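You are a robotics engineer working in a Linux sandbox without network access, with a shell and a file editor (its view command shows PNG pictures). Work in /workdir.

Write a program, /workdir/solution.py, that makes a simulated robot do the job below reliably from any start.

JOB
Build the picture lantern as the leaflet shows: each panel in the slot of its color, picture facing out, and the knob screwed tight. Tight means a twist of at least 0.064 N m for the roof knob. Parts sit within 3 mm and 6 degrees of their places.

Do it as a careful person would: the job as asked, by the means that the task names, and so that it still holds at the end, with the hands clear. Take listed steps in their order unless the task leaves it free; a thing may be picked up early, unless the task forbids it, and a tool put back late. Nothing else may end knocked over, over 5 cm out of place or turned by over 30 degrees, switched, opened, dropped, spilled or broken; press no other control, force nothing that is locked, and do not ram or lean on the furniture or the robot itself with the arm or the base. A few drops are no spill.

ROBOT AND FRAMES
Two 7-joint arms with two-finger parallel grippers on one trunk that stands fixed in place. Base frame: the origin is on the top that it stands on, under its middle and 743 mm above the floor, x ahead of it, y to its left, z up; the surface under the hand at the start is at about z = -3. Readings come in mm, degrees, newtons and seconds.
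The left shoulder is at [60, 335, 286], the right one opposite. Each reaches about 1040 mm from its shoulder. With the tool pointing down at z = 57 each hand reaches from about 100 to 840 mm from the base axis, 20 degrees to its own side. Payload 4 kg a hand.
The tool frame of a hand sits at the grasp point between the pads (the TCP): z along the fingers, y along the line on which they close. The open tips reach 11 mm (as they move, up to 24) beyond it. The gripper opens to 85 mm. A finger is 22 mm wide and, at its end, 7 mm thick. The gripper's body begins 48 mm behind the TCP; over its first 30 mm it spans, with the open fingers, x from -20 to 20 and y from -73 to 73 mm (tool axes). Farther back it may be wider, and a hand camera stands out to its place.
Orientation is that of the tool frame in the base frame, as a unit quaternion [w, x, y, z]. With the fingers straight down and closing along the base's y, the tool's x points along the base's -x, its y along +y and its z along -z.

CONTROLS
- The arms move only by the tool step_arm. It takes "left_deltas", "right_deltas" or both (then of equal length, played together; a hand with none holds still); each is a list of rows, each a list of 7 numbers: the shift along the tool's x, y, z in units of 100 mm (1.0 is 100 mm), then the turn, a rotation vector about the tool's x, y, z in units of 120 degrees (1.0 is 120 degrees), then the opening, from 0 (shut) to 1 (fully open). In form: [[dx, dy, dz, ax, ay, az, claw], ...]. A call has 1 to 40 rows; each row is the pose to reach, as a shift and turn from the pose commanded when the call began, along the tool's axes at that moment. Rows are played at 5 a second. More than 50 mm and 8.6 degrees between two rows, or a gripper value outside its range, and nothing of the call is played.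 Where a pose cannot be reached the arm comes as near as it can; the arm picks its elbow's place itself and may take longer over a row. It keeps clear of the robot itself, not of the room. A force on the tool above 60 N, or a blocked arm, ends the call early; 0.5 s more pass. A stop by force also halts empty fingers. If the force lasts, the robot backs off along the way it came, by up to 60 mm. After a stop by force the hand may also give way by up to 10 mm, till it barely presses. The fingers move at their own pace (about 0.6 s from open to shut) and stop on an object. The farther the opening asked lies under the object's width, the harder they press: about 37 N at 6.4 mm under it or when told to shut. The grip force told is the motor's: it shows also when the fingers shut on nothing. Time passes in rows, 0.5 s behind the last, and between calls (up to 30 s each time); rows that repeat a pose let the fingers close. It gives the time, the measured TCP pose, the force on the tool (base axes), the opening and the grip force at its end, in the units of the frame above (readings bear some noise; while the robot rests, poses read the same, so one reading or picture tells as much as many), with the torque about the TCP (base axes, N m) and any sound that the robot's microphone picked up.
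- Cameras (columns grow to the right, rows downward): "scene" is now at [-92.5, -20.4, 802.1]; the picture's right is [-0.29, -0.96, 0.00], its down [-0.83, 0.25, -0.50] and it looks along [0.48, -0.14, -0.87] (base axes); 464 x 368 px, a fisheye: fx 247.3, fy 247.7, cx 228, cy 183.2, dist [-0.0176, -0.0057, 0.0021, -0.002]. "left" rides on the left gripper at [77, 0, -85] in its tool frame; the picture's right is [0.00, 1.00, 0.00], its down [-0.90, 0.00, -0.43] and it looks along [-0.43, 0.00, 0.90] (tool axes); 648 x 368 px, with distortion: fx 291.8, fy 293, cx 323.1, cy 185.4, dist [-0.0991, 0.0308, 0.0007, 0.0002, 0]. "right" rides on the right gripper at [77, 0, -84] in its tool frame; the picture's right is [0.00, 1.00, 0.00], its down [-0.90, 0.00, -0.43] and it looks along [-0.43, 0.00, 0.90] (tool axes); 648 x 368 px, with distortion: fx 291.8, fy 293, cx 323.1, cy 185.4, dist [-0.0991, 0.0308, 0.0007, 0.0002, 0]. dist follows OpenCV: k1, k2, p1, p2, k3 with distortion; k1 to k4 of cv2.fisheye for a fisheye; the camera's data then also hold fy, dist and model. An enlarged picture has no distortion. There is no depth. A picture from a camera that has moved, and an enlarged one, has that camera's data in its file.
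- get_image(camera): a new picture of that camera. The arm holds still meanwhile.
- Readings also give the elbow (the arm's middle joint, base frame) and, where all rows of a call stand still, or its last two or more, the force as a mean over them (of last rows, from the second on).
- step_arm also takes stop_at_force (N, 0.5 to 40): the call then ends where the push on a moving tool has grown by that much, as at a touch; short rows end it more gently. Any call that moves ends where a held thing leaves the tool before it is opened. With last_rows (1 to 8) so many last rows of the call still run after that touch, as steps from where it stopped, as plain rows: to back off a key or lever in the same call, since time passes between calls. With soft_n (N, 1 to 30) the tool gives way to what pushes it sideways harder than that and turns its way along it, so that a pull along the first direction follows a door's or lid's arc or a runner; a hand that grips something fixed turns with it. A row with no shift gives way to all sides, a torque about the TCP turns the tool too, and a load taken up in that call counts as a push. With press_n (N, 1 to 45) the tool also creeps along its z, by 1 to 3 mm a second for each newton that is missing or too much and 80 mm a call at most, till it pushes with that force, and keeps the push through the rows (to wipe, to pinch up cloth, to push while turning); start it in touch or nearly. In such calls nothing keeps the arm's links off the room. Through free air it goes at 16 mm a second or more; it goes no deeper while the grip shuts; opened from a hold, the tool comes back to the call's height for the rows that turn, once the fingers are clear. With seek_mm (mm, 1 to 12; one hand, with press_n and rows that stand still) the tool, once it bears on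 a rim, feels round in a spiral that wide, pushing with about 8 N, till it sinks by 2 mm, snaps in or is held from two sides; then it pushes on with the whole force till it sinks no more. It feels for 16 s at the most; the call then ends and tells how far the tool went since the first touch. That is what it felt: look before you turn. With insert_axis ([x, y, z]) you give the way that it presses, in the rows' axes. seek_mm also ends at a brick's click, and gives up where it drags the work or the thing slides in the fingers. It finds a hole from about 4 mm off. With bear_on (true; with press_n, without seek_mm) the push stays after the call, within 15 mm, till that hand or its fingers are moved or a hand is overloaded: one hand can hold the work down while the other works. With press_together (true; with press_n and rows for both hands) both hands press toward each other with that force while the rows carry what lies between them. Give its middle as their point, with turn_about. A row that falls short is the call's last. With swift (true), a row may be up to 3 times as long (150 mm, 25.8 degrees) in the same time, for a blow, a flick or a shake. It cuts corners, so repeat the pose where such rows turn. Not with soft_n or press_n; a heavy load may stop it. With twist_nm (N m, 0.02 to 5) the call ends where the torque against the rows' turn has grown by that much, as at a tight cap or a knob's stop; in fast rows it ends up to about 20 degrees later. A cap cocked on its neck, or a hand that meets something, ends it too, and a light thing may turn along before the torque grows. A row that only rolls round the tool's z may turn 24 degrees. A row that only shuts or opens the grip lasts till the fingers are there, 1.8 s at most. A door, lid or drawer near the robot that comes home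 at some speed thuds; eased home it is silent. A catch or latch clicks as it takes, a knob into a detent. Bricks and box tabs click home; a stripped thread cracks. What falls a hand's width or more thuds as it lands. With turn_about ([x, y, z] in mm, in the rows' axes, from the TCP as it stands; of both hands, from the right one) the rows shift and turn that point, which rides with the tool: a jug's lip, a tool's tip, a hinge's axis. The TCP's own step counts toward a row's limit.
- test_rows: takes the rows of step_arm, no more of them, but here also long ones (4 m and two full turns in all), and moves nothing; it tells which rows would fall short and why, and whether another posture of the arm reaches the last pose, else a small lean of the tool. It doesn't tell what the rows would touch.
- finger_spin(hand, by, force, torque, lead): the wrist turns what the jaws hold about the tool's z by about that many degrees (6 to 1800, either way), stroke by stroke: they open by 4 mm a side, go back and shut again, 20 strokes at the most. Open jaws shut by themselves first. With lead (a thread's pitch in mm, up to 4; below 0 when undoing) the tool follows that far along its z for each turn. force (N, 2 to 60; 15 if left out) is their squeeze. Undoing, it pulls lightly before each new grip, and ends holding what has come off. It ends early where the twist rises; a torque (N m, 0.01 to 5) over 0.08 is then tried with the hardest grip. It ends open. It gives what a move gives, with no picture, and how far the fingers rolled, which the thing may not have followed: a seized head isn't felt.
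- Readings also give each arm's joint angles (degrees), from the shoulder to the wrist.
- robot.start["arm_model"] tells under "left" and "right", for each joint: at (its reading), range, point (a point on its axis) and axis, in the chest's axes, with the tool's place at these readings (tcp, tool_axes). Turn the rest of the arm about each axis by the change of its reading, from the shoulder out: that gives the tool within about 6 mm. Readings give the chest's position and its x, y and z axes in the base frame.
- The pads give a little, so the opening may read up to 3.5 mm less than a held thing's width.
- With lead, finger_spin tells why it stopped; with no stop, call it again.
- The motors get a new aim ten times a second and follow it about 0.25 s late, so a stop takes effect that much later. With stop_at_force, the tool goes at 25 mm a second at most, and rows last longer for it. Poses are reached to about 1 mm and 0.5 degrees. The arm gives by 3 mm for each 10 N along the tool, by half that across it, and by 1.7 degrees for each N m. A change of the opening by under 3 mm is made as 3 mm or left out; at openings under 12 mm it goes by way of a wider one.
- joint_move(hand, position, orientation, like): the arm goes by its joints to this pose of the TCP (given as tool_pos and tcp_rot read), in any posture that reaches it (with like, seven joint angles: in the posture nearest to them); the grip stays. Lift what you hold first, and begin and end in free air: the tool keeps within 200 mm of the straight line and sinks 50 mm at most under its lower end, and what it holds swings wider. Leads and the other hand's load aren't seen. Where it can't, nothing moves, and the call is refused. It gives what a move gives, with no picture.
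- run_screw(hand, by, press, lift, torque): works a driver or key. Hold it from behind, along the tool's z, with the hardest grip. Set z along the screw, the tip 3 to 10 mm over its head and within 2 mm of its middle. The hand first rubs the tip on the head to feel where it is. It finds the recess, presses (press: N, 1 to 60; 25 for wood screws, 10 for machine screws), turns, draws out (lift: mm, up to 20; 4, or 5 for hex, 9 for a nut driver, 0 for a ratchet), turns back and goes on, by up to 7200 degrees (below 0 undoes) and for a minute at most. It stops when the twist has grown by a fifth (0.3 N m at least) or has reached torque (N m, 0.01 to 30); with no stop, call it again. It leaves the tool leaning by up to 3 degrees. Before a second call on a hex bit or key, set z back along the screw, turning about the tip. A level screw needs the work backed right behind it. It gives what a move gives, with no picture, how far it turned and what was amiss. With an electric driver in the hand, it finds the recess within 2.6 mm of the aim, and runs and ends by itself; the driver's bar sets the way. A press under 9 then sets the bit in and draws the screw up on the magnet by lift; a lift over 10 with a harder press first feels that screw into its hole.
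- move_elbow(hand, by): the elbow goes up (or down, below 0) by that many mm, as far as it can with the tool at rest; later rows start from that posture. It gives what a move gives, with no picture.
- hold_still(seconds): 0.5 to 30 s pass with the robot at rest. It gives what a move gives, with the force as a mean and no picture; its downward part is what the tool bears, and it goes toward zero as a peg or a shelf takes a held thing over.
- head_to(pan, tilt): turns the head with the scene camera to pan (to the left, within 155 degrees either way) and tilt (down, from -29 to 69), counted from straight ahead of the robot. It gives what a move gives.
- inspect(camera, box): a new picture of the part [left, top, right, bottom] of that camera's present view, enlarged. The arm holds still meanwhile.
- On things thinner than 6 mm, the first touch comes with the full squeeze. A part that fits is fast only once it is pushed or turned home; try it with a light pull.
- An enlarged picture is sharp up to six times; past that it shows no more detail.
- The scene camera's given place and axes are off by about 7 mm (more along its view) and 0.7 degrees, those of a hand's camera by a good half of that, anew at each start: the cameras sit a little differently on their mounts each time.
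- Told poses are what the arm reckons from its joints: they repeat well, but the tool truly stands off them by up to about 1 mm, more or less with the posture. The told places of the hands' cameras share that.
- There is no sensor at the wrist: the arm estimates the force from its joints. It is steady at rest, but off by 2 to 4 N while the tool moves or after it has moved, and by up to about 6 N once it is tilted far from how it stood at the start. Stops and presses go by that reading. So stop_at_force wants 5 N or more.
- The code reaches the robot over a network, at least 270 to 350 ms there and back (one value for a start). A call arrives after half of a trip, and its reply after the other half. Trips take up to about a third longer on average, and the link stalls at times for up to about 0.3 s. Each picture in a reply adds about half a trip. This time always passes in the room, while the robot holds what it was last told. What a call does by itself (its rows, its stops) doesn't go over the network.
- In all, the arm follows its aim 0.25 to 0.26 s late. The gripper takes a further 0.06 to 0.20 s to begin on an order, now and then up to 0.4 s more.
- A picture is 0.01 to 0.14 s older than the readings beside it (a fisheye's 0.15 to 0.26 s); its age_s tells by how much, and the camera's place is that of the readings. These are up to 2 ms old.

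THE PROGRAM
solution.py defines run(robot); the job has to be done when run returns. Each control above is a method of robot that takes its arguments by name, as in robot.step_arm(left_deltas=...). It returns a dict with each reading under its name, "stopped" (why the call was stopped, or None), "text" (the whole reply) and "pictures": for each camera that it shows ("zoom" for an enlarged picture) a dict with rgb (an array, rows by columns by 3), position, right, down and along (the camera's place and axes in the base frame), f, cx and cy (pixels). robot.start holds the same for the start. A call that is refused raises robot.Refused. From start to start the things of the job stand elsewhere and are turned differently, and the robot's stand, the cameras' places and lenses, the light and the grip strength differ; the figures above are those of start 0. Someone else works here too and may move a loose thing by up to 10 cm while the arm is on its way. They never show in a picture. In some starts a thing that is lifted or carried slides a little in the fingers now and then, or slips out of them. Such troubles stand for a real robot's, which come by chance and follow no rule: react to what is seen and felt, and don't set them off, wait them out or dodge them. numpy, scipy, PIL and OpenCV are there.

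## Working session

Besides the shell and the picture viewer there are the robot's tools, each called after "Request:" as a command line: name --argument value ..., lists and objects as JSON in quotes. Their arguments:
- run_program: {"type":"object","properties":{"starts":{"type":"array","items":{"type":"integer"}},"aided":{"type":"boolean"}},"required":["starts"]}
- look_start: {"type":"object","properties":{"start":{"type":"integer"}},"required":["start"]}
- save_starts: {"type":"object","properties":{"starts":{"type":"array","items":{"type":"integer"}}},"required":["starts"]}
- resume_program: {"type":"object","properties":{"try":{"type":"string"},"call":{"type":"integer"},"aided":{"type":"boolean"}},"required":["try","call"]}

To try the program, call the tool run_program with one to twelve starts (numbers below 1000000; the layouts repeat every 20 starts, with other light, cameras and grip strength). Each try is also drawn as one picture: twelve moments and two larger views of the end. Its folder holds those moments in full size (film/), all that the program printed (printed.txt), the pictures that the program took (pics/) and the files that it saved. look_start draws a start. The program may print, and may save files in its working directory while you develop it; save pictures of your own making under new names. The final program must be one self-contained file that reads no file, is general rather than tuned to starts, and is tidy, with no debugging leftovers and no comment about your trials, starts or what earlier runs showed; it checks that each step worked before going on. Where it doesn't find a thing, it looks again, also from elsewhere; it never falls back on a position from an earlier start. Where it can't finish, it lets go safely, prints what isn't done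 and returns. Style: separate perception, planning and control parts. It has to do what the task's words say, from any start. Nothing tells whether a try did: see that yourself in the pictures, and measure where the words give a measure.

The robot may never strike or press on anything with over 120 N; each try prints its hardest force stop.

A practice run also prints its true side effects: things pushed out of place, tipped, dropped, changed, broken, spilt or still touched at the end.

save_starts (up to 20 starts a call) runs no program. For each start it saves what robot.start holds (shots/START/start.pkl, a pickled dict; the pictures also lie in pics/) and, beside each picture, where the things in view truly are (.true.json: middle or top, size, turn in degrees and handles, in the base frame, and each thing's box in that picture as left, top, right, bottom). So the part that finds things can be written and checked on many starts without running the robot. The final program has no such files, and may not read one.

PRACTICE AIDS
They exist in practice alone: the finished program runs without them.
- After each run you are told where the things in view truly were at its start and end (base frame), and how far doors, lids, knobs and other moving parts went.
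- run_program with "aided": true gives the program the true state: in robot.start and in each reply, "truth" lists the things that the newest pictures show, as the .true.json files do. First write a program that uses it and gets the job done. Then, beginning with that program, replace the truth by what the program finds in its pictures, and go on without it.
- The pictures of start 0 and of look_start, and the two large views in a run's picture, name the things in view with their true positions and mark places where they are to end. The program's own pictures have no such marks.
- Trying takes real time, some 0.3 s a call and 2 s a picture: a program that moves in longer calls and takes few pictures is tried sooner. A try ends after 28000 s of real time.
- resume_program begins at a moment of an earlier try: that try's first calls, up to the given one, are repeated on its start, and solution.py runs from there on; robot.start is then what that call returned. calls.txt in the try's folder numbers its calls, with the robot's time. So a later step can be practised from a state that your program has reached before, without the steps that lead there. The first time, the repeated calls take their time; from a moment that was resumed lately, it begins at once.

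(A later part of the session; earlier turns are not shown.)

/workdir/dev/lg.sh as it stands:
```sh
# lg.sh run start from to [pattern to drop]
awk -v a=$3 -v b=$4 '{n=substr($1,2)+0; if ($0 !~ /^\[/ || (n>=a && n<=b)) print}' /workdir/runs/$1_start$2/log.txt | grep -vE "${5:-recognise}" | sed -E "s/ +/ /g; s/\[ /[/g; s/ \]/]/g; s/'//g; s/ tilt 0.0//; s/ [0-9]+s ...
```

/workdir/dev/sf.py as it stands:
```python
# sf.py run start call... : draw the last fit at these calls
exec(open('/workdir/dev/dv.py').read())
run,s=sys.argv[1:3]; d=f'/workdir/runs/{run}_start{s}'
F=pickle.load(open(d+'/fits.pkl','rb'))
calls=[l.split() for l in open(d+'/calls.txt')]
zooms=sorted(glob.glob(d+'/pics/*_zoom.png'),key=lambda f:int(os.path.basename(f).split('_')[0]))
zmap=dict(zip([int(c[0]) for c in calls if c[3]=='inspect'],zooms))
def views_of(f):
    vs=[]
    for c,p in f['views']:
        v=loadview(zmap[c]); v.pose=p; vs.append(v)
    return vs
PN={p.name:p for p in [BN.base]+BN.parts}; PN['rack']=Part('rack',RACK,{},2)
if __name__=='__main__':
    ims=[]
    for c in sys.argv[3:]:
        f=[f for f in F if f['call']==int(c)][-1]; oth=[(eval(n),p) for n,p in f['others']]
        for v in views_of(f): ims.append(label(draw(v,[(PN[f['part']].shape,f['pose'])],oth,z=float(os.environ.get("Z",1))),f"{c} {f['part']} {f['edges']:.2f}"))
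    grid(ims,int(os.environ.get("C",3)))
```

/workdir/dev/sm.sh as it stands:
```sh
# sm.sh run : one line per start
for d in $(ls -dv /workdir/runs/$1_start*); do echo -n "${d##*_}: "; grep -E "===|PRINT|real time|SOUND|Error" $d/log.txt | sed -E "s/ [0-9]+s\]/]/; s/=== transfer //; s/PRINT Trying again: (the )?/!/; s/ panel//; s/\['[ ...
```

Request:
run_program --starts '[59,83,85,79,87,88,89,90,91,92]'

```text
start 59: the program ran to its end; ended at 1121 s after 491 calls; force stops 0; side effects: none; picture: runs/046_start59/film.png
truly, at the start (base frame, mm): tulip panel middle [402.0, 31.0, 46.0], turned -83.0 degrees; sun panel middle [364.0, 344.0, 46.0], turned -83.0 degrees; leaf panel middle [377.0, 239.0, 46.0], turned -83.0 degrees; snowflake panel middle [415.0, -73.0, 46.0], turned -83.0 degrees; battery tea light middle [167.0, 275.0, 20.0], turned 73.0 degrees; lantern roof middle [210.0, -12.0, 31.0], turned 8.0 degrees; roof knob middle [255.0, -103.0, 18.0], turned 62.0 degrees; yellow t-shirt middle [397.0, 576.0, 31.0], its own corners (two of the hem, then the upper outer ends) [[411.0, 512.0, -1.0], [401.0, 560.0, -1.0], [492.0, 622.0, -1.0], [331.0, 514.0, -1.0]], the middle of its top edge [400.0, 656.0, -1.0], 19% lying open; lantern leaflet middle [580.0, 151.0, 130.0], turned -86.0 degrees; lantern base middle [272.0, 121.0, 15.0], turned -83.0 degrees; lantern board middle [322.0, 127.0, 8.0], turned -83.0 degrees; folded yellow t-shirt middle [520.0, -294.0, 37.0], turned -82.0 degrees; folded yellow t-shirt middle [532.0, -300.0, 16.0], turned -84.0 degrees; shirts board middle [520.0, -297.0, 2.0], turned -83.0 degrees
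truly, at the end (base frame, mm): tulip panel middle [236.0, 116.0, 50.0], turned -83.0 degrees; sun panel middle [275.0, 85.0, 50.0], turned 7.0 degrees; leaf panel middle [308.0, 124.0, 50.0], turned 97.0 degrees; battery tea light middle [271.0, 121.0, 37.0], turned 83.0 degrees; lantern roof middle [271.0, 120.0, 107.0], turned 7.0 degrees; roof knob middle [271.0, 120.0, 138.0], turned 51.0 degrees; yellow t-shirt middle [397.0, 576.0, 31.0], its own corners (two of the hem, then the upper outer ends) [[411.0, 512.0, -1.0], [401.0, 560.0, -1.0], [492.0, 622.0, -1.0], [331.0, 514.0, -1.0]], the middle of its top edge [400.0, 656.0, -1.0], 19% lying open; folded yellow t-shirt middle [520.0, -294.0, 37.0], turned -82.0 degrees; folded yellow t-shirt middle [532.0, -300.0, 16.0], turned -84.0 degrees; shirts board middle [520.0, -297.0, 2.0], turned -83.0 degrees; lantern leaflet middle [580.0, 151.0, 130.0], turned -86.0 degrees
Trying again: the tea light has moved.

start 83: the program ran to its end; ended at 1164 s after 503 calls; force stops 0; side effects: none; picture: runs/046_start83/film.png
truly, at the start (base frame, mm): tulip panel middle [355.0, -26.0, 38.0], turned -97.0 degrees; sun panel middle [393.0, 287.0, 38.0], turned -97.0 degrees; leaf panel middle [380.0, 183.0, 38.0], turned -97.0 degrees; snowflake panel middle [342.0, -130.0, 38.0], turned -97.0 degrees; battery tea light middle [194.0, 285.0, 14.0], turned -150.0 degrees; lantern roof middle [259.0, -23.0, 25.0], turned -110.0 degrees; roof knob middle [158.0, -144.0, 10.0], turned 176.0 degrees; lantern board middle [300.0, 87.0, 0.0], turned -97.0 degrees; lantern base middle [250.0, 93.0, 7.0], turned -97.0 degrees; lantern leaflet middle [599.0, 125.0, 123.0], turned -100.0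 degrees; yellow t-shirt middle [481.0, 505.0, 23.0], its own corners (two of the hem, then the upper outer ends) [[479.0, 439.0, -9.0], [480.0, 488.0, -9.0], [584.0, 527.0, -9.0], [402.0, 460.0, -9.0]], the middle of its top edge [503.0, 581.0, -8.0], 19% lying open; folded yellow t-shirt middle [392.0, -369.0, 29.0], turned -96.0 degrees; folded yellow t-shirt middle [402.0, -378.0, 8.0], turned -98.0 degrees
truly, at the end (base frame, mm): tulip panel middle [214.0, 97.0, 42.0], turned -97.0 degrees; sun panel middle [245.0, 55.0, 42.0], turned -7.0 degrees; leaf panel middle [287.0, 88.0, 42.0], turned 83.0 degrees; snowflake panel middle [255.0, 129.0, 42.0], turned 173.0 degrees; lantern roof middle [250.0, 92.0, 100.0], turned -97.0 degrees; roof knob middle [250.0, 92.0, 130.0], turned 157.0 degrees; folded yellow t-shirt middle [392.0, -369.0, 29.0], turned -96.0 degrees; yellow t-shirt middle [481.0, 505.0, 23.0], its own corners (two of the hem, then the upper outer ends) [[479.0, 439.0, -9.0], [480.0, 488.0, -9.0], [584.0, 527.0, -9.0], [402.0, 460.0, -9.0]], the middle of its top edge [503.0, 581.0, -8.0], 19% lying open; folded yellow t-shirt middle [402.0, -378.0, 8.0], turned -98.0 degrees; shirts board middle [390.0, -373.0, -6.0], turned -97.0 degrees; lantern leaflet middle [599.0, 125.0, 123.0], turned -100.0 degrees
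Trying again: the tea light has moved.
Trying again: the tea light slipped out of the fingers.

start 85: the program ran to its end; ended at 1281 s after 544 calls; force stops 0; side effects: none; picture: runs/046_start85/film.png
truly, at the start (base frame, mm): tulip panel middle [355.0, -101.0, 44.0], turned -86.0 degrees; sun panel middle [331.0, 213.0, 44.0], turned -86.0 degrees; leaf panel middle [339.0, 108.0, 44.0], turned -86.0 degrees; snowflake panel middle [363.0, -206.0, 44.0], turned -86.0 degrees; battery tea light middle [192.0, 92.0, 22.0], turned 163.0 degrees; lantern roof middle [173.0, -167.0, 30.0], turned 175.0 degrees; roof knob middle [234.0, -255.0, 16.0], turned -41.0 degrees; folded yellow t-shirt middle [459.0, -431.0, 35.0], turned -84.0 degrees; folded yellow t-shirt middle [470.0, -438.0, 14.0], turned -87.0 degrees; shirts board middle [458.0, -435.0, 0.0], turned -86.0 degrees; lantern leaflet middle [536.0, -65.0, 128.0], turned -85.0 degrees; lantern board middle [279.0, -2.0, 6.0], turned -86.0 degrees; lantern base middle [229.0, -6.0, 13.0], turned -86.0 degrees; yellow t-shirt middle [374.0, 444.0, 29.0], its own corners (two of the hem, then the upper outer ends) [[385.0, 379.0, -3.0], [377.0, 427.0, -3.0], [470.0, 485.0, -3.0], [305.0, 384.0, -3.0]], the middle of its top edge [381.0, 523.0, -3.0], 19% lying open
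truly, at the end (base frame, mm): tulip panel middle [192.0, -8.0, 47.0], turned -86.0 degrees; sun panel middle [233.0, -43.0, 47.0], turned 4.0 degrees; leaf panel middle [266.0, -3.0, 48.0], turned 94.0 degrees; snowflake panel middle [227.0, 31.0, 48.0], turned -176.0 degrees; lantern roof middle [231.0, -5.0, 105.0], turned -175.0 degrees; roof knob middle [231.0, -4.0, 136.0], turned -54.0 degrees; folded yellow t-shirt middle [459.0, -431.0, 35.0], turned -84.0 degrees; yellow t-shirt middle [374.0, 444.0, 29.0], its own corners (two of the hem, then the upper outer ends) [[385.0, 379.0, -3.0], [377.0, 427.0, -3.0], [470.0, 485.0, -3.0], [305.0, 384.0, -3.0]], the middle of its top edge [381.0, 523.0, -3.0], 19% lying open; folded yellow t-shirt middle [470.0, -438.0, 14.0], turned -87.0 degrees; shirts board middle [458.0, -435.0, 0.0], turned -86.0 degrees
Trying again: the yellow panel slipped out of the fingers.

start 79: the program ran to its end; ended at 1040 s after 449 calls; force stops 0; side effects: none; picture: runs/046_start79/film.png
truly, at the start (base frame, mm): tulip panel middle [402.0, 31.0, 41.0], turned -83.0 degrees; sun panel middle [364.0, 344.0, 41.0], turned -83.0 degrees; leaf panel middle [377.0, 239.0, 41.0], turned -83.0 degrees; snowflake panel middle [415.0, -73.0, 41.0], turned -83.0 degrees; battery tea light middle [167.0, 275.0, 16.0], turned 73.0 degrees; lantern roof middle [210.0, -12.0, 27.0], turned 8.0 degrees; roof knob middle [255.0, -103.0, 13.0], turned 62.0 degrees; yellow t-shirt middle [397.0, 576.0, 27.0], its own corners (two of the hem, then the upper outer ends) [[411.0, 512.0, -5.0], [401.0, 560.0, -5.0], [492.0, 622.0, -6.0], [331.0, 514.0, -6.0]], the middle of its top edge [400.0, 656.0, -5.0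], 19% lying open; lantern leaflet middle [580.0, 151.0, 126.0], turned -86.0 degrees; lantern base middle [272.0, 121.0, 10.0], turned -83.0 degrees; lantern board middle [322.0, 127.0, 3.0], turned -83.0 degrees
truly, at the end (base frame, mm): tulip panel middle [234.0, 117.0, 45.0], turned -84.0 degrees; sun panel middle [276.0, 85.0, 45.0], turned 6.0 degrees; leaf panel middle [309.0, 125.0, 45.0], turned 96.0 degrees; lantern roof middle [272.0, 120.0, 103.0], turned 6.0 degrees; roof knob middle [272.0, 120.0, 133.0], turned 97.0 degrees; yellow t-shirt middle [397.0, 576.0, 27.0], its own corners (two of the hem, then the upper outer ends) [[411.0, 512.0, -5.0], [401.0, 560.0, -5.0], [492.0, 622.0, -6.0], [331.0, 514.0, -6.0]], the middle of its top edge [400.0, 656.0, -5.0], 19% lying open; folded yellow t-shirt middle [520.0, -294.0, 32.0], turned -82.0 degrees; folded yellow t-shirt middle [532.0, -300.0, 11.0], turned -84.0 degrees; shirts board middle [520.0, -297.0, -3.0], turned -83.0 degrees; lantern leaflet middle [580.0, 151.0, 126.0], turned -86.0 degrees

start 87: the program ran to its end; ended at 1158 s after 487 calls; force stops 0; side effects: none; picture: runs/046_start87/film.png
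truly, at the start (base frame, mm): tulip panel middle [295.0, -87.0, 45.0], turned -85.0 degrees; sun panel middle [266.0, 227.0, 45.0], turned -85.0 degrees; leaf panel middle [275.0, 122.0, 45.0], turned -85.0 degrees; snowflake panel middle [304.0, -191.0, 45.0], turned -85.0 degrees; battery tea light middle [146.0, 237.0, 23.0], turned 53.0 degrees; lantern roof middle [104.0, -126.0, 31.0], turned 121.0 degrees; roof knob middle [186.0, -279.0, 9.0], turned 4.0 degrees; lantern leaflet middle [487.0, 41.0, 129.0], turned -90.0 degrees; folded yellow t-shirt middle [404.0, -415.0, 36.0], turned -83.0 degrees; folded yellow t-shirt middle [415.0, -421.0, 15.0], turned -86.0 degrees; shirts board middle [403.0, -418.0, 1.0], turned -85.0 degrees; lantern board middle [217.0, 12.0, 7.0], turned -85.0 degrees; yellow t-shirt middle [305.0, 459.0, 30.0], its own corners (two of the hem, then the upper outer ends) [[318.0, 394.0, -2.0], [309.0, 442.0, -2.0], [402.0, 501.0, -2.0], [238.0, 398.0, -2.0]], the middle of its top edge [311.0, 538.0, -2.0], 19% lying open
truly, at the end (base frame, mm): tulip panel middle [131.0, 4.0, 49.0], turned -85.0 degrees; sun panel middle [171.0, -30.0, 49.0], turned 5.0 degrees; leaf panel middle [204.0, 9.0, 49.0], turned 95.0 degrees; snowflake panel middle [164.0, 44.0, 49.0], turned -175.0 degrees; battery tea light middle [168.0, 7.0, 36.0], turned 164.0 degrees; lantern roof middle [167.0, 6.0, 106.0], turned 94.0 degrees; roof knob middle [167.0, 6.0, 137.0], turned 19.0 degrees; folded yellow t-shirt middle [404.0, -415.0, 36.0], turned -83.0 degrees; folded yellow t-shirt middle [415.0, -421.0, 15.0], turned -86.0 degrees; yellow t-shirt middle [305.0, 459.0, 30.0], its own corners (two of the hem, then the upper outer ends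) [[318.0, 394.0, -2.0], [309.0, 442.0, -2.0], [402.0, 501.0, -2.0], [238.0, 398.0, -2.0]], the middle of its top edge [311.0, 538.0, -2.0], 19% lying open; shirts board middle [403.0, -418.0, 1.0], turned -85.0 degrees
Trying again: the right hand fell short.

start 88: the program ran to its end; ended at 1177 s after 542 calls; force stops 0; side effects: none; picture: runs/046_start88/film.png
truly, at the start (base frame, mm): tulip panel middle [319.0, -59.0, 44.0], turned -88.0 degrees; sun panel middle [307.0, 256.0, 44.0], turned -88.0 degrees; leaf panel middle [311.0, 151.0, 44.0], turned -88.0 degrees; snowflake panel middle [322.0, -164.0, 44.0], turned -88.0 degrees; battery tea light middle [226.0, 210.0, 23.0], turned 142.0 degrees; lantern roof middle [151.0, -111.0, 31.0], turned 104.0 degrees; roof knob middle [198.0, -243.0, 8.0], turned 95.0 degrees; lantern leaflet middle [506.0, 22.0, 129.0], turned -89.0 degrees; folded yellow t-shirt middle [409.0, -393.0, 35.0], turned -87.0 degrees; folded yellow t-shirt middle [420.0, -400.0, 14.0], turned -89.0 degrees; shirts board middle [408.0, -396.0, 0.0], turned -88.0 degrees; lantern board middle [247.0, 43.0, 6.0], turned -88.0 degrees; lantern base middle [197.0, 41.0, 13.0], turned -88.0 degrees; yellow t-shirt middle [359.0, 485.0, 29.0], its own corners (two of the hem, then the upper outer ends) [[368.0, 420.0, -3.0], [362.0, 468.0, -3.0], [458.0, 522.0, -3.0], [288.0, 428.0, -3.0]], the middle of its top edge [369.0, 564.0, -2.0], 19% lying open
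truly, at the end (base frame, mm): tulip panel middle [159.0, 41.0, 48.0], turned -89.0 degrees; sun panel middle [197.0, 4.0, 48.0], turned 1.0 degrees; leaf panel middle [233.0, 42.0, 48.0], turned 91.0 degrees; snowflake panel middle [195.0, 78.0, 48.0], turned -179.0 degrees; battery tea light middle [196.0, 41.0, 36.0], turned 134.0 degrees; lantern roof middle [195.0, 41.0, 106.0], turned 91.0 degrees; roof knob middle [195.0, 41.0, 136.0], turned 93.0 degrees; folded yellow t-shirt middle [409.0, -393.0, 35.0], turned -87.0 degrees; yellow t-shirt middle [359.0, 485.0, 29.0], its own corners (two of the hem, then the upper outer ends) [[368.0, 420.0, -3.0], [362.0, 468.0, -3.0], [458.0, 522.0, -3.0], [288.0, 428.0, -3.0]], the middle of its top edge [369.0, 564.0, -2.0], 19% lying open; folded yellow t-shirt middle [420.0, -400.0, 14.0], turned -89.0 degrees; shirts board middle [408.0, -396.0, 0.0], turned -88.0 degrees

start 89: the program ran to its end; ended at 1218 s after 529 calls; force stops 0; side effects: none; picture: runs/046_start89/film.png
truly, at the start (base frame, mm): tulip panel middle [327.0, 44.0, 48.0], turned -95.0 degrees; sun panel middle [353.0, 357.0, 48.0], turned -95.0 degrees; leaf panel middle [345.0, 253.0, 48.0], turned -95.0 degrees; snowflake panel middle [318.0, -61.0, 48.0], turned -95.0 degrees; battery tea light middle [182.0, 276.0, 26.0], turned -132.0 degrees; lantern roof middle [14.0, 128.0, 26.0], turned -16.0 degrees; roof knob middle [186.0, -164.0, 11.0], turned 27.0 degrees; lantern leaflet middle [540.0, 193.0, 132.0], turned -86.0 degrees; lantern board middle [268.0, 154.0, 10.0], turned -95.0 degrees; yellow t-shirt middle [433.0, 579.0, 33.0], its own corners (two of the hem, then the upper outer ends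) [[434.0, 513.0, 1.0], [433.0, 561.0, 1.0], [535.0, 604.0, 1.0], [356.0, 531.0, 1.0]], the middle of its top edge [452.0, 656.0, 1.0], 19% lying open; lantern base middle [218.0, 158.0, 17.0], turned -95.0 degrees; folded yellow t-shirt middle [377.0, -298.0, 39.0], turned -94.0 degrees; folded yellow t-shirt middle [387.0, -307.0, 18.0], turned -96.0 degrees; shirts board middle [376.0, -302.0, 4.0], turned -95.0 degrees
truly, at the end (base frame, mm): tulip panel middle [181.0, 161.0, 52.0], turned -95.0 degrees; sun panel middle [215.0, 120.0, 52.0], turned -5.0 degrees; leaf panel middle [255.0, 154.0, 52.0], turned 85.0 degrees; lantern roof middle [217.0, 157.0, 109.0], turned -5.0 degrees; roof knob middle [217.0, 157.0, 140.0], turned 68.0 degrees; yellow t-shirt middle [433.0, 579.0, 33.0], its own corners (two of the hem, then the upper outer ends) [[434.0, 513.0, 1.0], [433.0, 561.0, 1.0], [535.0, 604.0, 1.0], [356.0, 531.0, 1.0]], the middle of its top edge [452.0, 656.0, 1.0], 19% lying open; folded yellow t-shirt middle [377.0, -298.0, 39.0], turned -94.0 degrees; folded yellow t-shirt middle [387.0, -307.0, 18.0], turned -96.0 degrees; shirts board middle [376.0, -302.0, 4.0], turned -95.0 degrees; lantern leaflet middle [540.0, 193.0, 132.0], turned -86.0 degrees

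start 90: the program ran to its end; ended at 1014 s after 448 calls; force stops 0; side effects: none; picture: runs/046_start90/film.png
truly, at the start (base frame, mm): tulip panel middle [380.0, -69.0, 46.0], turned -93.0 degrees; sun panel middle [395.0, 245.0, 46.0], turned -93.0 degrees; leaf panel middle [390.0, 140.0, 46.0], turned -93.0 degrees; snowflake panel middle [375.0, -174.0, 46.0], turned -93.0 degrees; battery tea light middle [192.0, 164.0, 21.0], turned -58.0 degrees; lantern roof middle [166.0, -243.0, 29.0], turned -84.0 degrees; roof knob middle [138.0, -54.0, 10.0], turned 100.0 degrees; lantern leaflet middle [613.0, 46.0, 130.0], turned -95.0 degrees; lantern board middle [317.0, 39.0, 8.0], turned -93.0 degrees; lantern base middle [267.0, 41.0, 15.0], turned -93.0 degrees; folded yellow t-shirt middle [443.0, -409.0, 37.0], turned -91.0 degrees; folded yellow t-shirt middle [453.0, -417.0, 16.0], turned -94.0 degrees; shirts board middle [441.0, -413.0, 2.0], turned -93.0 degrees; yellow t-shirt middle [466.0, 469.0, 31.0], its own corners (two of the hem, then the upper outer ends) [[470.0, 404.0, -1.0], [467.0, 452.0, -1.0], [567.0, 498.0, -1.0], [391.0, 419.0, -1.0]], the middle of its top edge [483.0, 547.0, -1.0], 19% lying open
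truly, at the end (base frame, mm): tulip panel middle [230.0, 43.0, 50.0], turned -94.0 degrees; sun panel middle [265.0, 3.0, 50.0], turned -4.0 degrees; leaf panel middle [304.0, 38.0, 50.0], turned 86.0 degrees; snowflake panel middle [269.0, 78.0, 50.0], turned 176.0 degrees; lantern roof middle [266.0, 41.0, 107.0], turned 176.0 degrees; roof knob middle [266.0, 41.0, 138.0], turned 86.0 degrees; folded yellow t-shirt middle [443.0, -409.0, 37.0], turned -91.0 degrees; yellow t-shirt middle [466.0, 469.0, 31.0], its own corners (two of the hem, then the upper outer ends) [[470.0, 404.0, -1.0], [467.0, 452.0, -1.0], [567.0, 498.0, -1.0], [391.0, 419.0, -1.0]], the middle of its top edge [483.0, 547.0, -1.0], 19% lying open; folded yellow t-shirt middle [453.0, -417.0, 16.0], turned -94.0 degrees; shirts board middle [441.0, -413.0, 2.0], turned -93.0 degrees

start 91: the program ran to its end; ended at 1024 s after 448 calls; force stops 0; side effects: none; picture: runs/046_start91/film.png
truly, at the start (base frame, mm): tulip panel middle [402.0, -126.0, 40.0], turned -84.0 degrees; sun panel middle [371.0, 188.0, 40.0], turned -84.0 degrees; leaf panel middle [381.0, 83.0, 40.0], turned -84.0 degrees; snowflake panel middle [413.0, -230.0, 40.0], turned -84.0 degrees; battery tea light middle [217.0, 165.0, 19.0], turned -48.0 degrees; lantern roof middle [293.0, -167.0, 27.0], turned -84.0 degrees; roof knob middle [227.0, -322.0, 4.0], turned 124.0 degrees; lantern leaflet middle [589.0, 53.0, 125.0], turned -88.0 degrees; folded yellow t-shirt middle [514.0, -453.0, 31.0], turned -83.0 degrees; folded yellow t-shirt middle [525.0, -460.0, 10.0], turned -86.0 degrees; lantern board middle [324.0, -28.0, 2.0], turned -84.0 degrees; shirts board middle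 [513.0, -457.0, -4.0], turned -84.0 degrees; lantern base middle [274.0, -33.0, 9.0], turned -84.0 degrees; yellow t-shirt middle [409.0, 419.0, 26.0], its own corners (two of the hem, then the upper outer ends) [[421.0, 355.0, -6.0], [412.0, 403.0, -6.0], [504.0, 463.0, -7.0], [341.0, 358.0, -7.0]], the middle of its top edge [414.0, 499.0, -6.0], 19% lying open
truly, at the end (base frame, mm): tulip panel middle [237.0, -36.0, 44.0], turned -85.0 degrees; sun panel middle [277.0, -70.0, 44.0], turned 5.0 degrees; leaf panel middle [311.0, -30.0, 44.0], turned 95.0 degrees; snowflake panel middle [271.0, 4.0, 44.0], turned -175.0 degrees; lantern roof middle [274.0, -33.0, 102.0], turned -86.0 degrees; roof knob middle [274.0, -33.0, 133.0], turned 138.0 degrees; yellow t-shirt middle [409.0, 419.0, 26.0], its own corners (two of the hem, then the upper outer ends) [[421.0, 355.0, -6.0], [412.0, 403.0, -6.0], [504.0, 463.0, -7.0], [341.0, 358.0, -7.0]], the middle of its top edge [414.0, 499.0, -6.0], 19% lying open; folded yellow t-shirt middle [514.0, -453.0, 31.0], turned -83.0 degrees; folded yellow t-shirt middle [525.0, -460.0, 10.0], turned -86.0 degrees; shirts board middle [513.0, -457.0, -4.0], turned -84.0 degrees

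start 92: the program ran to its end; ended at 1049 s after 455 calls; force stops 0; side effects: none; picture: runs/046_start92/film.png
truly, at the start (base frame, mm): tulip panel middle [331.0, -117.0, 44.0], turned -88.0 degrees; sun panel middle [320.0, 198.0, 44.0], turned -88.0 degrees; leaf panel middle [324.0, 93.0, 44.0], turned -88.0 degrees; snowflake panel middle [335.0, -222.0, 44.0], turned -88.0 degrees; battery tea light middle [217.0, 219.0, 23.0], turned 159.0 degrees; lantern roof middle [146.0, -135.0, 31.0], turned -2.0 degrees; lantern leaflet middle [533.0, 22.0, 129.0], turned -93.0 degrees; folded yellow t-shirt middle [421.0, -451.0, 35.0], turned -87.0 degrees; lantern board middle [259.0, -15.0, 6.0], turned -88.0 degrees; folded yellow t-shirt middle [432.0, -458.0, 14.0], turned -89.0 degrees; lantern base middle [209.0, -16.0, 13.0], turned -88.0 degrees; yellow t-shirt middle [373.0, 427.0, 30.0], its own corners (two of the hem, then the upper outer ends) [[382.0, 362.0, -2.0], [375.0, 410.0, -2.0], [471.0, 464.0, -3.0], [302.0, 370.0, -3.0]], the middle of its top edge [383.0, 506.0, -2.0], 19% lying open; shirts board middle [420.0, -454.0, 0.0], turned -88.0 degrees
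truly, at the end (base frame, mm): tulip panel middle [172.0, -17.0, 48.0], turned -89.0 degrees; sun panel middle [210.0, -53.0, 48.0], turned 1.0 degrees; leaf panel middle [245.0, -15.0, 48.0], turned 91.0 degrees; snowflake panel middle [208.0, 21.0, 48.0], turned -179.0 degrees; battery tea light middle [209.0, -15.0, 36.0], turned 133.0 degrees; lantern roof middle [209.0, -16.0, 106.0], turned 2.0 degrees; roof knob middle [209.0, -16.0, 137.0], turned -101.0 degrees; folded yellow t-shirt middle [421.0, -451.0, 35.0], turned -87.0 degrees; yellow t-shirt middle [373.0, 427.0, 30.0], its own corners (two of the hem, then the upper outer ends) [[382.0, 362.0, -2.0], [375.0, 410.0, -2.0], [471.0, 464.0, -3.0], [302.0, 370.0, -3.0]], the middle of its top edge [383.0, 506.0, -2.0], 19% lying open; folded yellow t-shirt middle [432.0, -458.0, 14.0], turned -89.0 degrees; shirts board middle [420.0, -454.0, 0.0], turned -88.0 degrees
```

```bash
cd /workdir && sh dev/sm.sh 046; for d in runs/046_*; do echo -n "${d##*start}: "; grep -E "opening 32 " $d/log.txt | awk '{printf "%s/%sN ", $5, $NF}'; done; echo; sh dev/lg.sh 046 83 60 130 "travel|recognise|follow_base" | grep -B7 -A1 "slipped" | cut -c1-130 | head -12; sh dev/lg.sh 046 87 0 999 | grep -B7 -A4 "trouble" | cut -c1-130 | head -40
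```

```text
start59: [64]tea light [74]!tea light has moved.  [87]tea light [164]orange [204]blue [240]yellow [275]green [314]roof [346]knob [491]real time 1815 cpu 194 

start79: [68]tea light [113]orange [159]blue [197]yellow [231]green [269]roof [304]knob [449]real time 1761 cpu 175 

start83: [76]tea light [85]!tea light has moved.  [102]tea light [151]!tea light slipped out of the fingers.  [168]tea light [184]orange [223]blue [258]yellow [293]green [328]roof [361]knob [503]real time 1875 cpu 211 

start85: [69]tea light [113]orange [155]blue [193]yellow [204]~thud [204]!yellow slipped out of the fingers.  [219]yellow [244]yellow [279]yellow [329]green [366]roof [400]knob [544]real time 2147 cpu 249 

start87: [68]tea light [77]!right hand fell short.  [88]tea light [143]orange [182]blue [217]yellow [256]green [306]roof [339]knob [487]real time 1861 cpu 201 

start88: [71]tea light [210]orange [249]blue [287]yellow [323]green [363]roof [398]knob [542]real time 1979 cpu 231 

start89: [67]tea light [141]orange [180]blue [219]yellow [255]green [293]roof [331]knob [358]knob [385]knob [529]real time 1871 cpu 213 

start90: [69]tea light [122]orange [161]blue [196]yellow [232]green [270]roof [304]knob [448]real time 1656 cpu 183 

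start91: [66]tea light [113]orange [157]blue [195]yellow [231]green [267]roof [302]knob [448]real time 1660 cpu 175 

start92: [74]tea light [116]orange [158]blue [195]yellow [231]green [276]roof [310]knob [455]real time 1757 cpu 193 

59: 35.1/14.5N 79: 35.6/19.2N 83: 35.5/11.4N 34.0/4.1N 34.0/3.4N 34.0/3.8N 34.0/4.6N 34.0/3.6N 34.0/3.9N 34.0/4.2N 34.0/4.3N 34.0/3.1N 85: 35.7/8.1N 87: 35.7/10.0N 88: 35.6/13.0N 89: 35.5/10.1N 90: 35.6/11.3N 91: 35.6/16.4N 92: 35.6/13.6N 
[62] locate roof [108.3 -125.9 5.7] yaw 121.6 tilt 11.8
[68] locate knob [185.3 -277.3 11.9] yaw -62.7 tilt 50.0
[68] === transfer tea light
[72] travel right [261. 241. 195.] lean 17 [72 53 25 48 -33 93 -52]
[74] travel right [59. 164. 195.] lean 17 [89 26 -14 98 26 50 104]
[75] examine tea light [145.9 237.2 4.7] yaw -139.5 tilt 0.1 0.71/0.85 
[75] plan right final True c1.7 w 36 58 pitch 0 leans 0 0 to base [166.5 7.1 17.5] yaw -69.4
[77] trouble: the right hand fell short
[77] PRINT Trying again: the right hand fell short. [0.84/0.89, 0.71/0.85]
[80] travel right [409. -465. 306.] lean 0 [-62 16 -53 95 13 76 7]
[81] follow_base [166.5 7.1 4.5] yaw 5.6 0.94/1.00 
[88] === transfer tea light
--
[337] travel left [409. 465. 306.] lean 0 [-4 10 20 96 -3 74 25]
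[338] follow_base [166.7 6.8 4.5] yaw 5.6 0.83/1.00 
[339] === transfer knob
[342] travel left [291. -238. 198.] lean 17 [60 50 2 53 -18 82 -72]
[344] travel left [110. -177. 198.] lean 17 [58 33 -48 98 45 55 109]
[345] examine knob [186.7 -280. -4.2] yaw 108.4 tilt 1.6 0.81/1.00 
[345] plan left final True c5.2 w 25.5 33.5 pitch 0 leans 2 0 to roof [166.6 6.8 125.] yaw 125.5 tilt 0.1
[346] trouble: the left hand has no clear way
[347] travel left [409. 465. 306.] lean 0 [24 13 56 97 -11 76 35]
[350] travel left [189. -281. 77.] lean 2 [78 56 0 61 -1 64 19]
[351] confirm [187.4 -279.7 -3.2] yaw 108.9 tilt 1.0 0.89/0.93 
[354] opening 18 25.5 [187.3 -280. 23.5] [1.5, -2.5, -1.5] grip 23.5
```

```bash
cd /workdir && sh dev/lg.sh 046 83 108 152 "travel|recognise|follow_base" | sed -E 's/ base \[.*//; s/tea light //' | cut -c1-110 | head -44; echo; sh dev/lg.sh 046 88 75 210 "travel|recognise|follow_base|guide 2 " | sed -E 's/ base \[.*//; s/tea light //' | cut -c1-110 | head -48
```

```text
[132] examine [146.7 365. -9.6] yaw -136.2 tilt 0.2 0.86/0.89 
[132] plan left final True c5.0 w 36 58 pitch 30 leans 30 30 to
[136] confirm [148.7 365.7 -9.3] yaw -136.1 tilt 0.8 0.82/0.88 
[138] opening 32 35.5 [158.5 369.1 21.3] [1.6, 0.8, 1.6] grip 11.4
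[139] guide 1 short [-0.09 0.33 -0.24 0.12 0.23 0.1] F [0.1 0.6 -0.1] w 35.5
[142] trouble: the right hand fell short
[147] measure [-0.72 -0.02 28. -1.62 -0.94 0.] [0.72/0.97, 0.73/0.64]
[149] opening 32 34.0 [256.2 82.2 50.4] [0.0, -1.2, 3.7] grip 4.1
[150] opening 32 34.0 [256.2 82.3 50.4] [0.1, -1.0, 3.6] grip 3.4
[151] opening 32 34.0 [256.2 82.3 50.4] [0.3, -1.1, 3.7] grip 3.8
[151] trouble: the slipped out of the fingers
[151] PRINT Trying again: the slipped out of the fingers. [0.72/0.97, 0.73/0.64]
[152] opening 32 34.0 [256.2 82.3 50.4] [0.1, -1.0, 3.7] grip 4.6

[77] examine [224.5 210.5 4.1] yaw -7.1 tilt 0.5 0.74/0.95 
[77] plan right final True c1.3 w 36 58 pitch 0 leans 0 0 to
[79] confirm [225.3 210. 3.4] yaw -7.0 tilt 0.7 0.82/0.98 
[81] opening 32 35.6 [224.9 210.3 34.2] [0.0, -1.3, 0.9] grip 13.0
[82] guide 1 short [0.77 0.68 0.82 0.24 -0.09 -0.] F [-0.2 -0.5 -0.6] w 35.6
[88] measure [-0.07 -0.67 26.67 3.32 -1.22 0.] [0.81/1.00, 0.69/0.80]
[92] measure [-0.02 -0.31 7.58 -3.39 1.06 0.] [0.84/1.00, 0.76/0.87]
[96] measure [0.09 0.48 8.34 3.38 -1.04 0.] [0.83/1.00, 0.75/0.80]
[100] measure [-0.3 -0.57 7.33 -3.18 0.92 0.] [0.83/1.00, 0.75/0.84]
[104] measure [0.34 0.53 8.8 3.32 -1.71 0.] [0.82/1.00, 0.74/0.84]
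[108] measure [0.04 -0.22 7.89 -3.41 1.72 0.] [0.84/1.00, 0.79/0.87]
[112] measure [-0.32 0.4 8.43 3.4 -1.32 0.] [0.78/1.00, 0.76/0.83]
[116] measure [-0.2 -0.82 7.11 -3.46 1.38 0.] [0.86/1.00, 0.78/0.85]
[120] measure [0.83 0.5 8.42 3.79 -1.68 0.] [0.83/1.00, 0.75/0.82]
[124] measure [-0.5 -0.49 7.18 -3.66 1.57 0.] [0.85/1.00, 0.78/0.87]
[128] measure [-0.26 0.38 8.91 3.44 -0.99 0.] [0.80/1.00, 0.74/0.80]
[132] measure [-0.17 -0.29 9.25 -5.31 1.94 0.] [0.83/1.00, 0.77/0.83]
[136] measure [-0.02 0.25 6.72 4.77 -1.51 0.] [0.84/1.00, 0.73/0.82]
[140] measure [0.66 -0.11 7.88 -2.8 0.44 0.] [0.86/1.00, 0.75/0.86]
[144] measure [0.27 0.42 8.01 3.25 -1.18 0.] [0.82/1.00, 0.76/0.84]
[148] measure [-0.56 -0.38 8.34 -3.58 1.24 0.] [0.78/1.00, 0.76/0.84]
[152] measure [0.13 0.52 8.19 3.49 -1.29 0.] [0.82/1.00, 0.76/0.82]
[156] measure [-0.05 -0.23 7.3 -3.19 1.32 0.] [0.82/1.00, 0.78/0.84]
[160] measure [0.18 0.49 8.13 3.36 -1.32 0.] [0.83/1.00, 0.75/0.83]
[164] measure [-0.71 -0.97 7.84 -3.48 1.49 0.] [0.81/1.00, 0.75/0.84]
[168] measure [0.53 0.8 8.82 3.55 -1.46 0.] [0.79/1.00, 0.75/0.82]
[172] measure [-0.57 -0.93 8.52 -5.44 1.94 0.] [0.83/1.00, 0.79/0.85]
[176] measure [0.72 1.17 6.78 5.18 -1.88 0.] [0.81/1.00, 0.73/0.80]
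[180] measure [-0.02 -0.65 8.03 -3.49 1.1 0.] [0.82/1.00, 0.75/0.84]
[184] measure [-0.21 0.12 8.47 3.78 -1.15 0.] [0.81/1.00, 0.76/0.84]
[188] measure [-0.02 -0.24 9. -5.39 2.36 0.] [0.84/1.00, 0.79/0.85]
[192] measure [-0.34 0.22 6.92 1.94 -0.35 0.] [0.81/1.00, 0.72/0.79]
[193] guide 22 short [0.5 -0.33 1.21 0.03 -0.25 -0.06] F [0.3 -1.6 2.3] w 35.6
[196] measure [0.45 -0.31 -0.01 -0.18 -0.68 0.] [0.83/1.00, 0.80/0.81]
[197] opening 47 46.8 [196.9 41.8 46.2] [-1.2, -0.5, 0.1] grip 0.0
[201] measure [0.2 -0.23 -0.11 -0.62 -0.02 0.] [0.85/0.95, 0.88/0.95]
[210] === transfer orange panel
```

```bash
cd /workdir && for p in tea orange blue yellow green roof; do echo -n "$p old: "; for f in runs/02[5-7]_*/log.txt runs/03[134]_*/log.txt; do grep -c "measure $p" $f; done | sort -rn | head -9 | tr '\n' ' '; echo -n " new: "; for f in runs/046_*/log.txt; do grep -c "measure $p" $f; done | sort -rn | tr '\n' ' '; echo; done; for s in 59 89; do sh dev/lg.sh 046 $s 75 165 | grep "measure tea" | sed -E 's/.*light //; s/ 0.\] .*/]/' | tr '\n' ' '; echo; done; head -c 600 dev/dv.py; cd dev; Z=0.7 python sf.py 046 88 96 100
```

```text
tea old: 8 7 7 7 7 6 6 6 6  new: 29 7 7 6 6 5 4 4 4 2 
orange old: 32 7 5 5 5 5 4 4 4  new: 5 4 4 4 4 4 4 4 4 4 
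blue old: 58 21 11 9 6 5 5 5 5  new: 4 4 4 4 4 4 4 4 4 4 
yellow old: 6 6 5 5 5 5 5 5 4  new: 10 4 4 4 4 4 4 4 4 4 
green old: 7 6 6 6 5 5 5 5 5  new: 7 6 5 5 5 4 4 4 4 4 
roof old: 11 10 9 9 9 8 8 8 8  new: 8 7 7 7 7 7 7 7 7 7 
[-0.51 -0.03 26.34 2.38 -1.55] [0.19 0.87 8.24 0.32 0.46] [0.1 -0.76 7.18 -3.58 1.24] [0.11 0.43 8.69 3.56 -1.37] [0.32 -0.03 8.04 -0.09 0.02] [-0.24 -0.51 0.51 -2.8 0.77] [0.11 0.33 -0.19 -0.58 -0.05] 
[-1.47 -1. 27.66 0.36 0.3] [0.31 0.24 8.47 3.38 -1.36] [0.23 -0.23 8.19 -0.38 -0.27] [-0.34 0.2 0.31 -2.23 1.24] [-0.06 0.27 -0.25 -0.57 0.08] 
import glob,json,os,pickle,sys,time
for _f in sorted(glob.glob('/workdir/src/*.py')): exec(compile(open(_f).read(),_f,'exec'))
np.set_printoptions(precision=2,suppress=True,linewidth=200)
def loadview(f,corr=np.eye(4)):
    p=json.load(open(f.replace('.png','.json'))); p['rgb']=cv2.imread(f)[:,:,::-1]; return View(p,corr)
def draw(view,items,others=(),z=2,gain=1.0):
    im=cv2.resize(np.clip(view.rgb[:,:,::-1]*gain,0,255).astype(np.uint8),None,fx=z,fy=z,interpolation=cv2.INTER_CUBIC)
    cols=[(255,0,255),(255,255,0),(0,255,0),(0,0,255),(255,0,0),(0,255,255),(255,255,255)]
    for k,(shape,pos
```

View /workdir/dev/v.png

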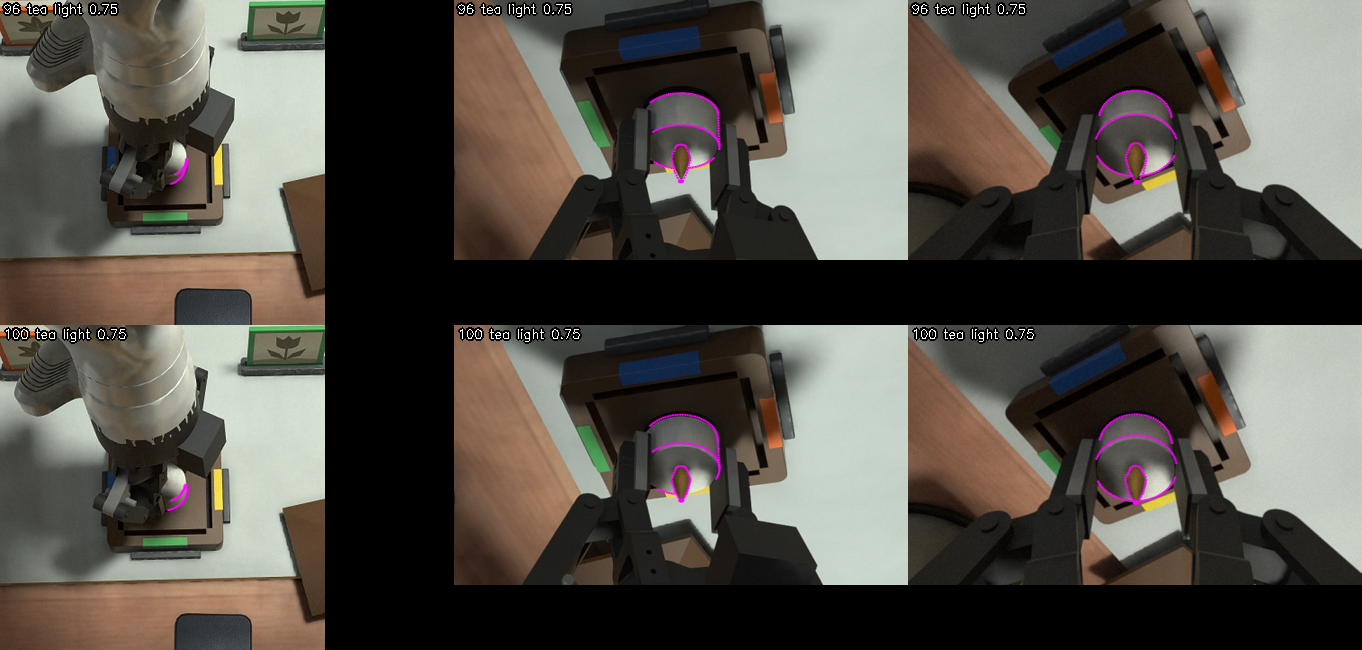

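```bash
cd /workdir && ls src && wc -l src/*.py && cat dev/mk.sh && cat src/25_parts.py
```

```text
10_geometry.py
20_models.py
25_parts.py
30_fit.py
40_search.py
50_camera.py
60_reach.py
65_grasp.py
70_control.py
80_job.py
  235 src/10_geometry.py
   60 src/20_models.py
  128 src/25_parts.py
  150 src/30_fit.py
  215 src/40_search.py
   51 src/50_camera.py
  118 src/60_reach.py
  259 src/65_grasp.py
  131 src/70_control.py
  446 src/80_job.py
 1793 total
cd /workdir; cat src/*.py "$@" > solution.py; python -m py_compile solution.py && wc -l solution.py


@dataclass(eq=False)
class Part:
    name: str
    shape: Shape
    paint: dict  # for each colour, the most telling first, points inside the part that show it
    folds: int  # how often it looks the same in one turn about z; 0 if it is round
    seat: "Place" = None
    pose: np.ndarray = None  # where it was last seen
    squeeze: float = 7.0  # how far under its width the fingers are told to close

    @property
    def body(self):
        return self.shape, self.pose

    @property
    def middle(self):
        return apply(self.pose, self.shape.middle)

    @property
    def slide(self):
        """How far it can sink in the fingers before it falls."""
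        return min(0.7 * self.shape.radius, 34)

    @property
    def sway(self):
        """How far a look at it near its seat may turn it; the knob is too round to show a small tilt."""
        return 0.01 if self.shape is KNOB else self.shape.radius / 13

    def set_upright(self):
        self.pose = placed(levelled(self.pose), self.middle) @ shift(*-self.shape.middle)


@dataclass
class Place:
    """Where a part is to stand: a pose in the frame of its holder, and how deep it goes into that."""
    holder: Part
    offset: np.ndarray
    depth: float = 0.0
    final: bool = False  # whether the part is to stay there

    @property
    def pose(self):
        return self.holder.pose @ self.offset

    def moved(self, step):
        return replace(self, offset=self.offset @ step)

    def turned(self, degrees):
        return self.moved(turn(z=degrees))

    def facing(self, part):
        """This place in the one of its right turns that is nearest to the part's."""
        degrees = heading((inv(self.pose) @ part.pose)[:3, 0])
        step = {0: 0.01, 4: 90}.get(part.folds, 360)
        return self.turned(step * round(degrees / step))

    def misfit(self, part):
        """How far the part's foot is beside and above this place, and by how much the part is turned from it."""
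        step = step_between(self.facing(part).pose, part.pose)
        return norm(step[:2]), step[2], norm(step[3:])

    def holds(self, part):
        beside, above, turned = self.misfit(part)
        return beside < 2.4 and -4 < above < 2.1 and turned < 5


class Bench:
    """The kit, and what is known of where its parts are."""

    def __init__(self):
        mark = np.linspace((43.8, -14, 17.5), (43.8, 14, 17.5), 6)
        marks = {colour: apply(side, mark) for colour, side in SLOTS.items()}
        corners = [(0, -30.5, 13), (0, 30.5, 13), (0, 30.5, 77.5), (0, -30.5, 77.5), (0, -30.5, 13)]
        frame = np.vstack([np.linspace(a, b, 6, endpoint=False) for a, b in itertools.pairwise(corners)])
        pane = apply(shift(z=46) @ turn(y=90), ring(22, 0, 12))
        self.base = base = Part("base", BASE, marks | {"brown": ring(27, 17, 12)}, 1)
        flame, cup = rings(4, (1.5, 24), (1.5, 28)), rings(10, (14, 5), (14, 15))
        self.light = Part("tea light", LIGHT, {"amber": flame, "white": cup},
                          0, Place(base, shift(z=13), 5, True), squeeze=4)
        self.panels = [Part(f"{colour} panel", PANEL, {colour: frame, "beige": pane}, 2,
                            Place(base, side @ shift(36, 0, 4), 14, True)) for colour, side in SLOTS.items()]
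        self.roof = Part("roof", ROOF, {"brown": rings(8, (44, 10), (32, 15), (12, 36))},
                         4, Place(base, shift(z=75), 9, True))
        self.knob = Part("knob", KNOB, {"amber": rings(7, (10, 3), (10, 12), (5, 19))},
                         0, Place(self.roof, shift(z=45.4), THREAD_LENGTH, True))
        self.parts = [self.light, *self.panels, self.roof, self.knob]
        self.board_turn = np.eye(4)

    @property
    def board(self):
        return self.base.pose @ self.board_turn

    @property
    def roof_on_panels(self):
        """Whether the roof lies on the panels, anywhere within the play that they leave it."""
        if self.roof.pose is None:
            return False
        beside, above, _ = self.roof.seat.misfit(self.roof)
        return beside < 9 and abs(above) < 3.5 and tilt(self.roof.pose) < 3

    def on_stud(self, part):
        """Whether the part is the knob and stands on the roof's stud; lifting it would then lift the roof too."""
        if part is not self.knob or part.pose is None or self.roof.pose is None:
            return False
        offset = apply(inv(part.seat.pose), part.middle) - part.shape.middle
        return norm(offset[:2]) < 8 and abs(offset[2]) < THREAD_LENGTH + 2

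    def racks(self):
        return [Part("rack", RACK, {}, 2, pose=self.board @ rack) for rack in RACKS]

    def standing(self, *without):
        """The bodies that can hide something."""
        things = [self.base, *self.parts, *self.racks()] if self.base.pose is not None else []
        return [(STAND, np.eye(4))] + [thing.body for thing in things if thing.pose is not None and not any(
            thing is other or (thing.name == other.name and gap(thing.pose, other.pose)[0] < 30) for other in without)]

    def obstacles(self, *without):
        return self.standing(*without) + self.ground

    @property
    def ground(self):
        return [(shape, self.board) for shape in (TABLE, BOARD, JIG)]

    @property
    def verge(self):
        return [(VERGE, self.board)]
```

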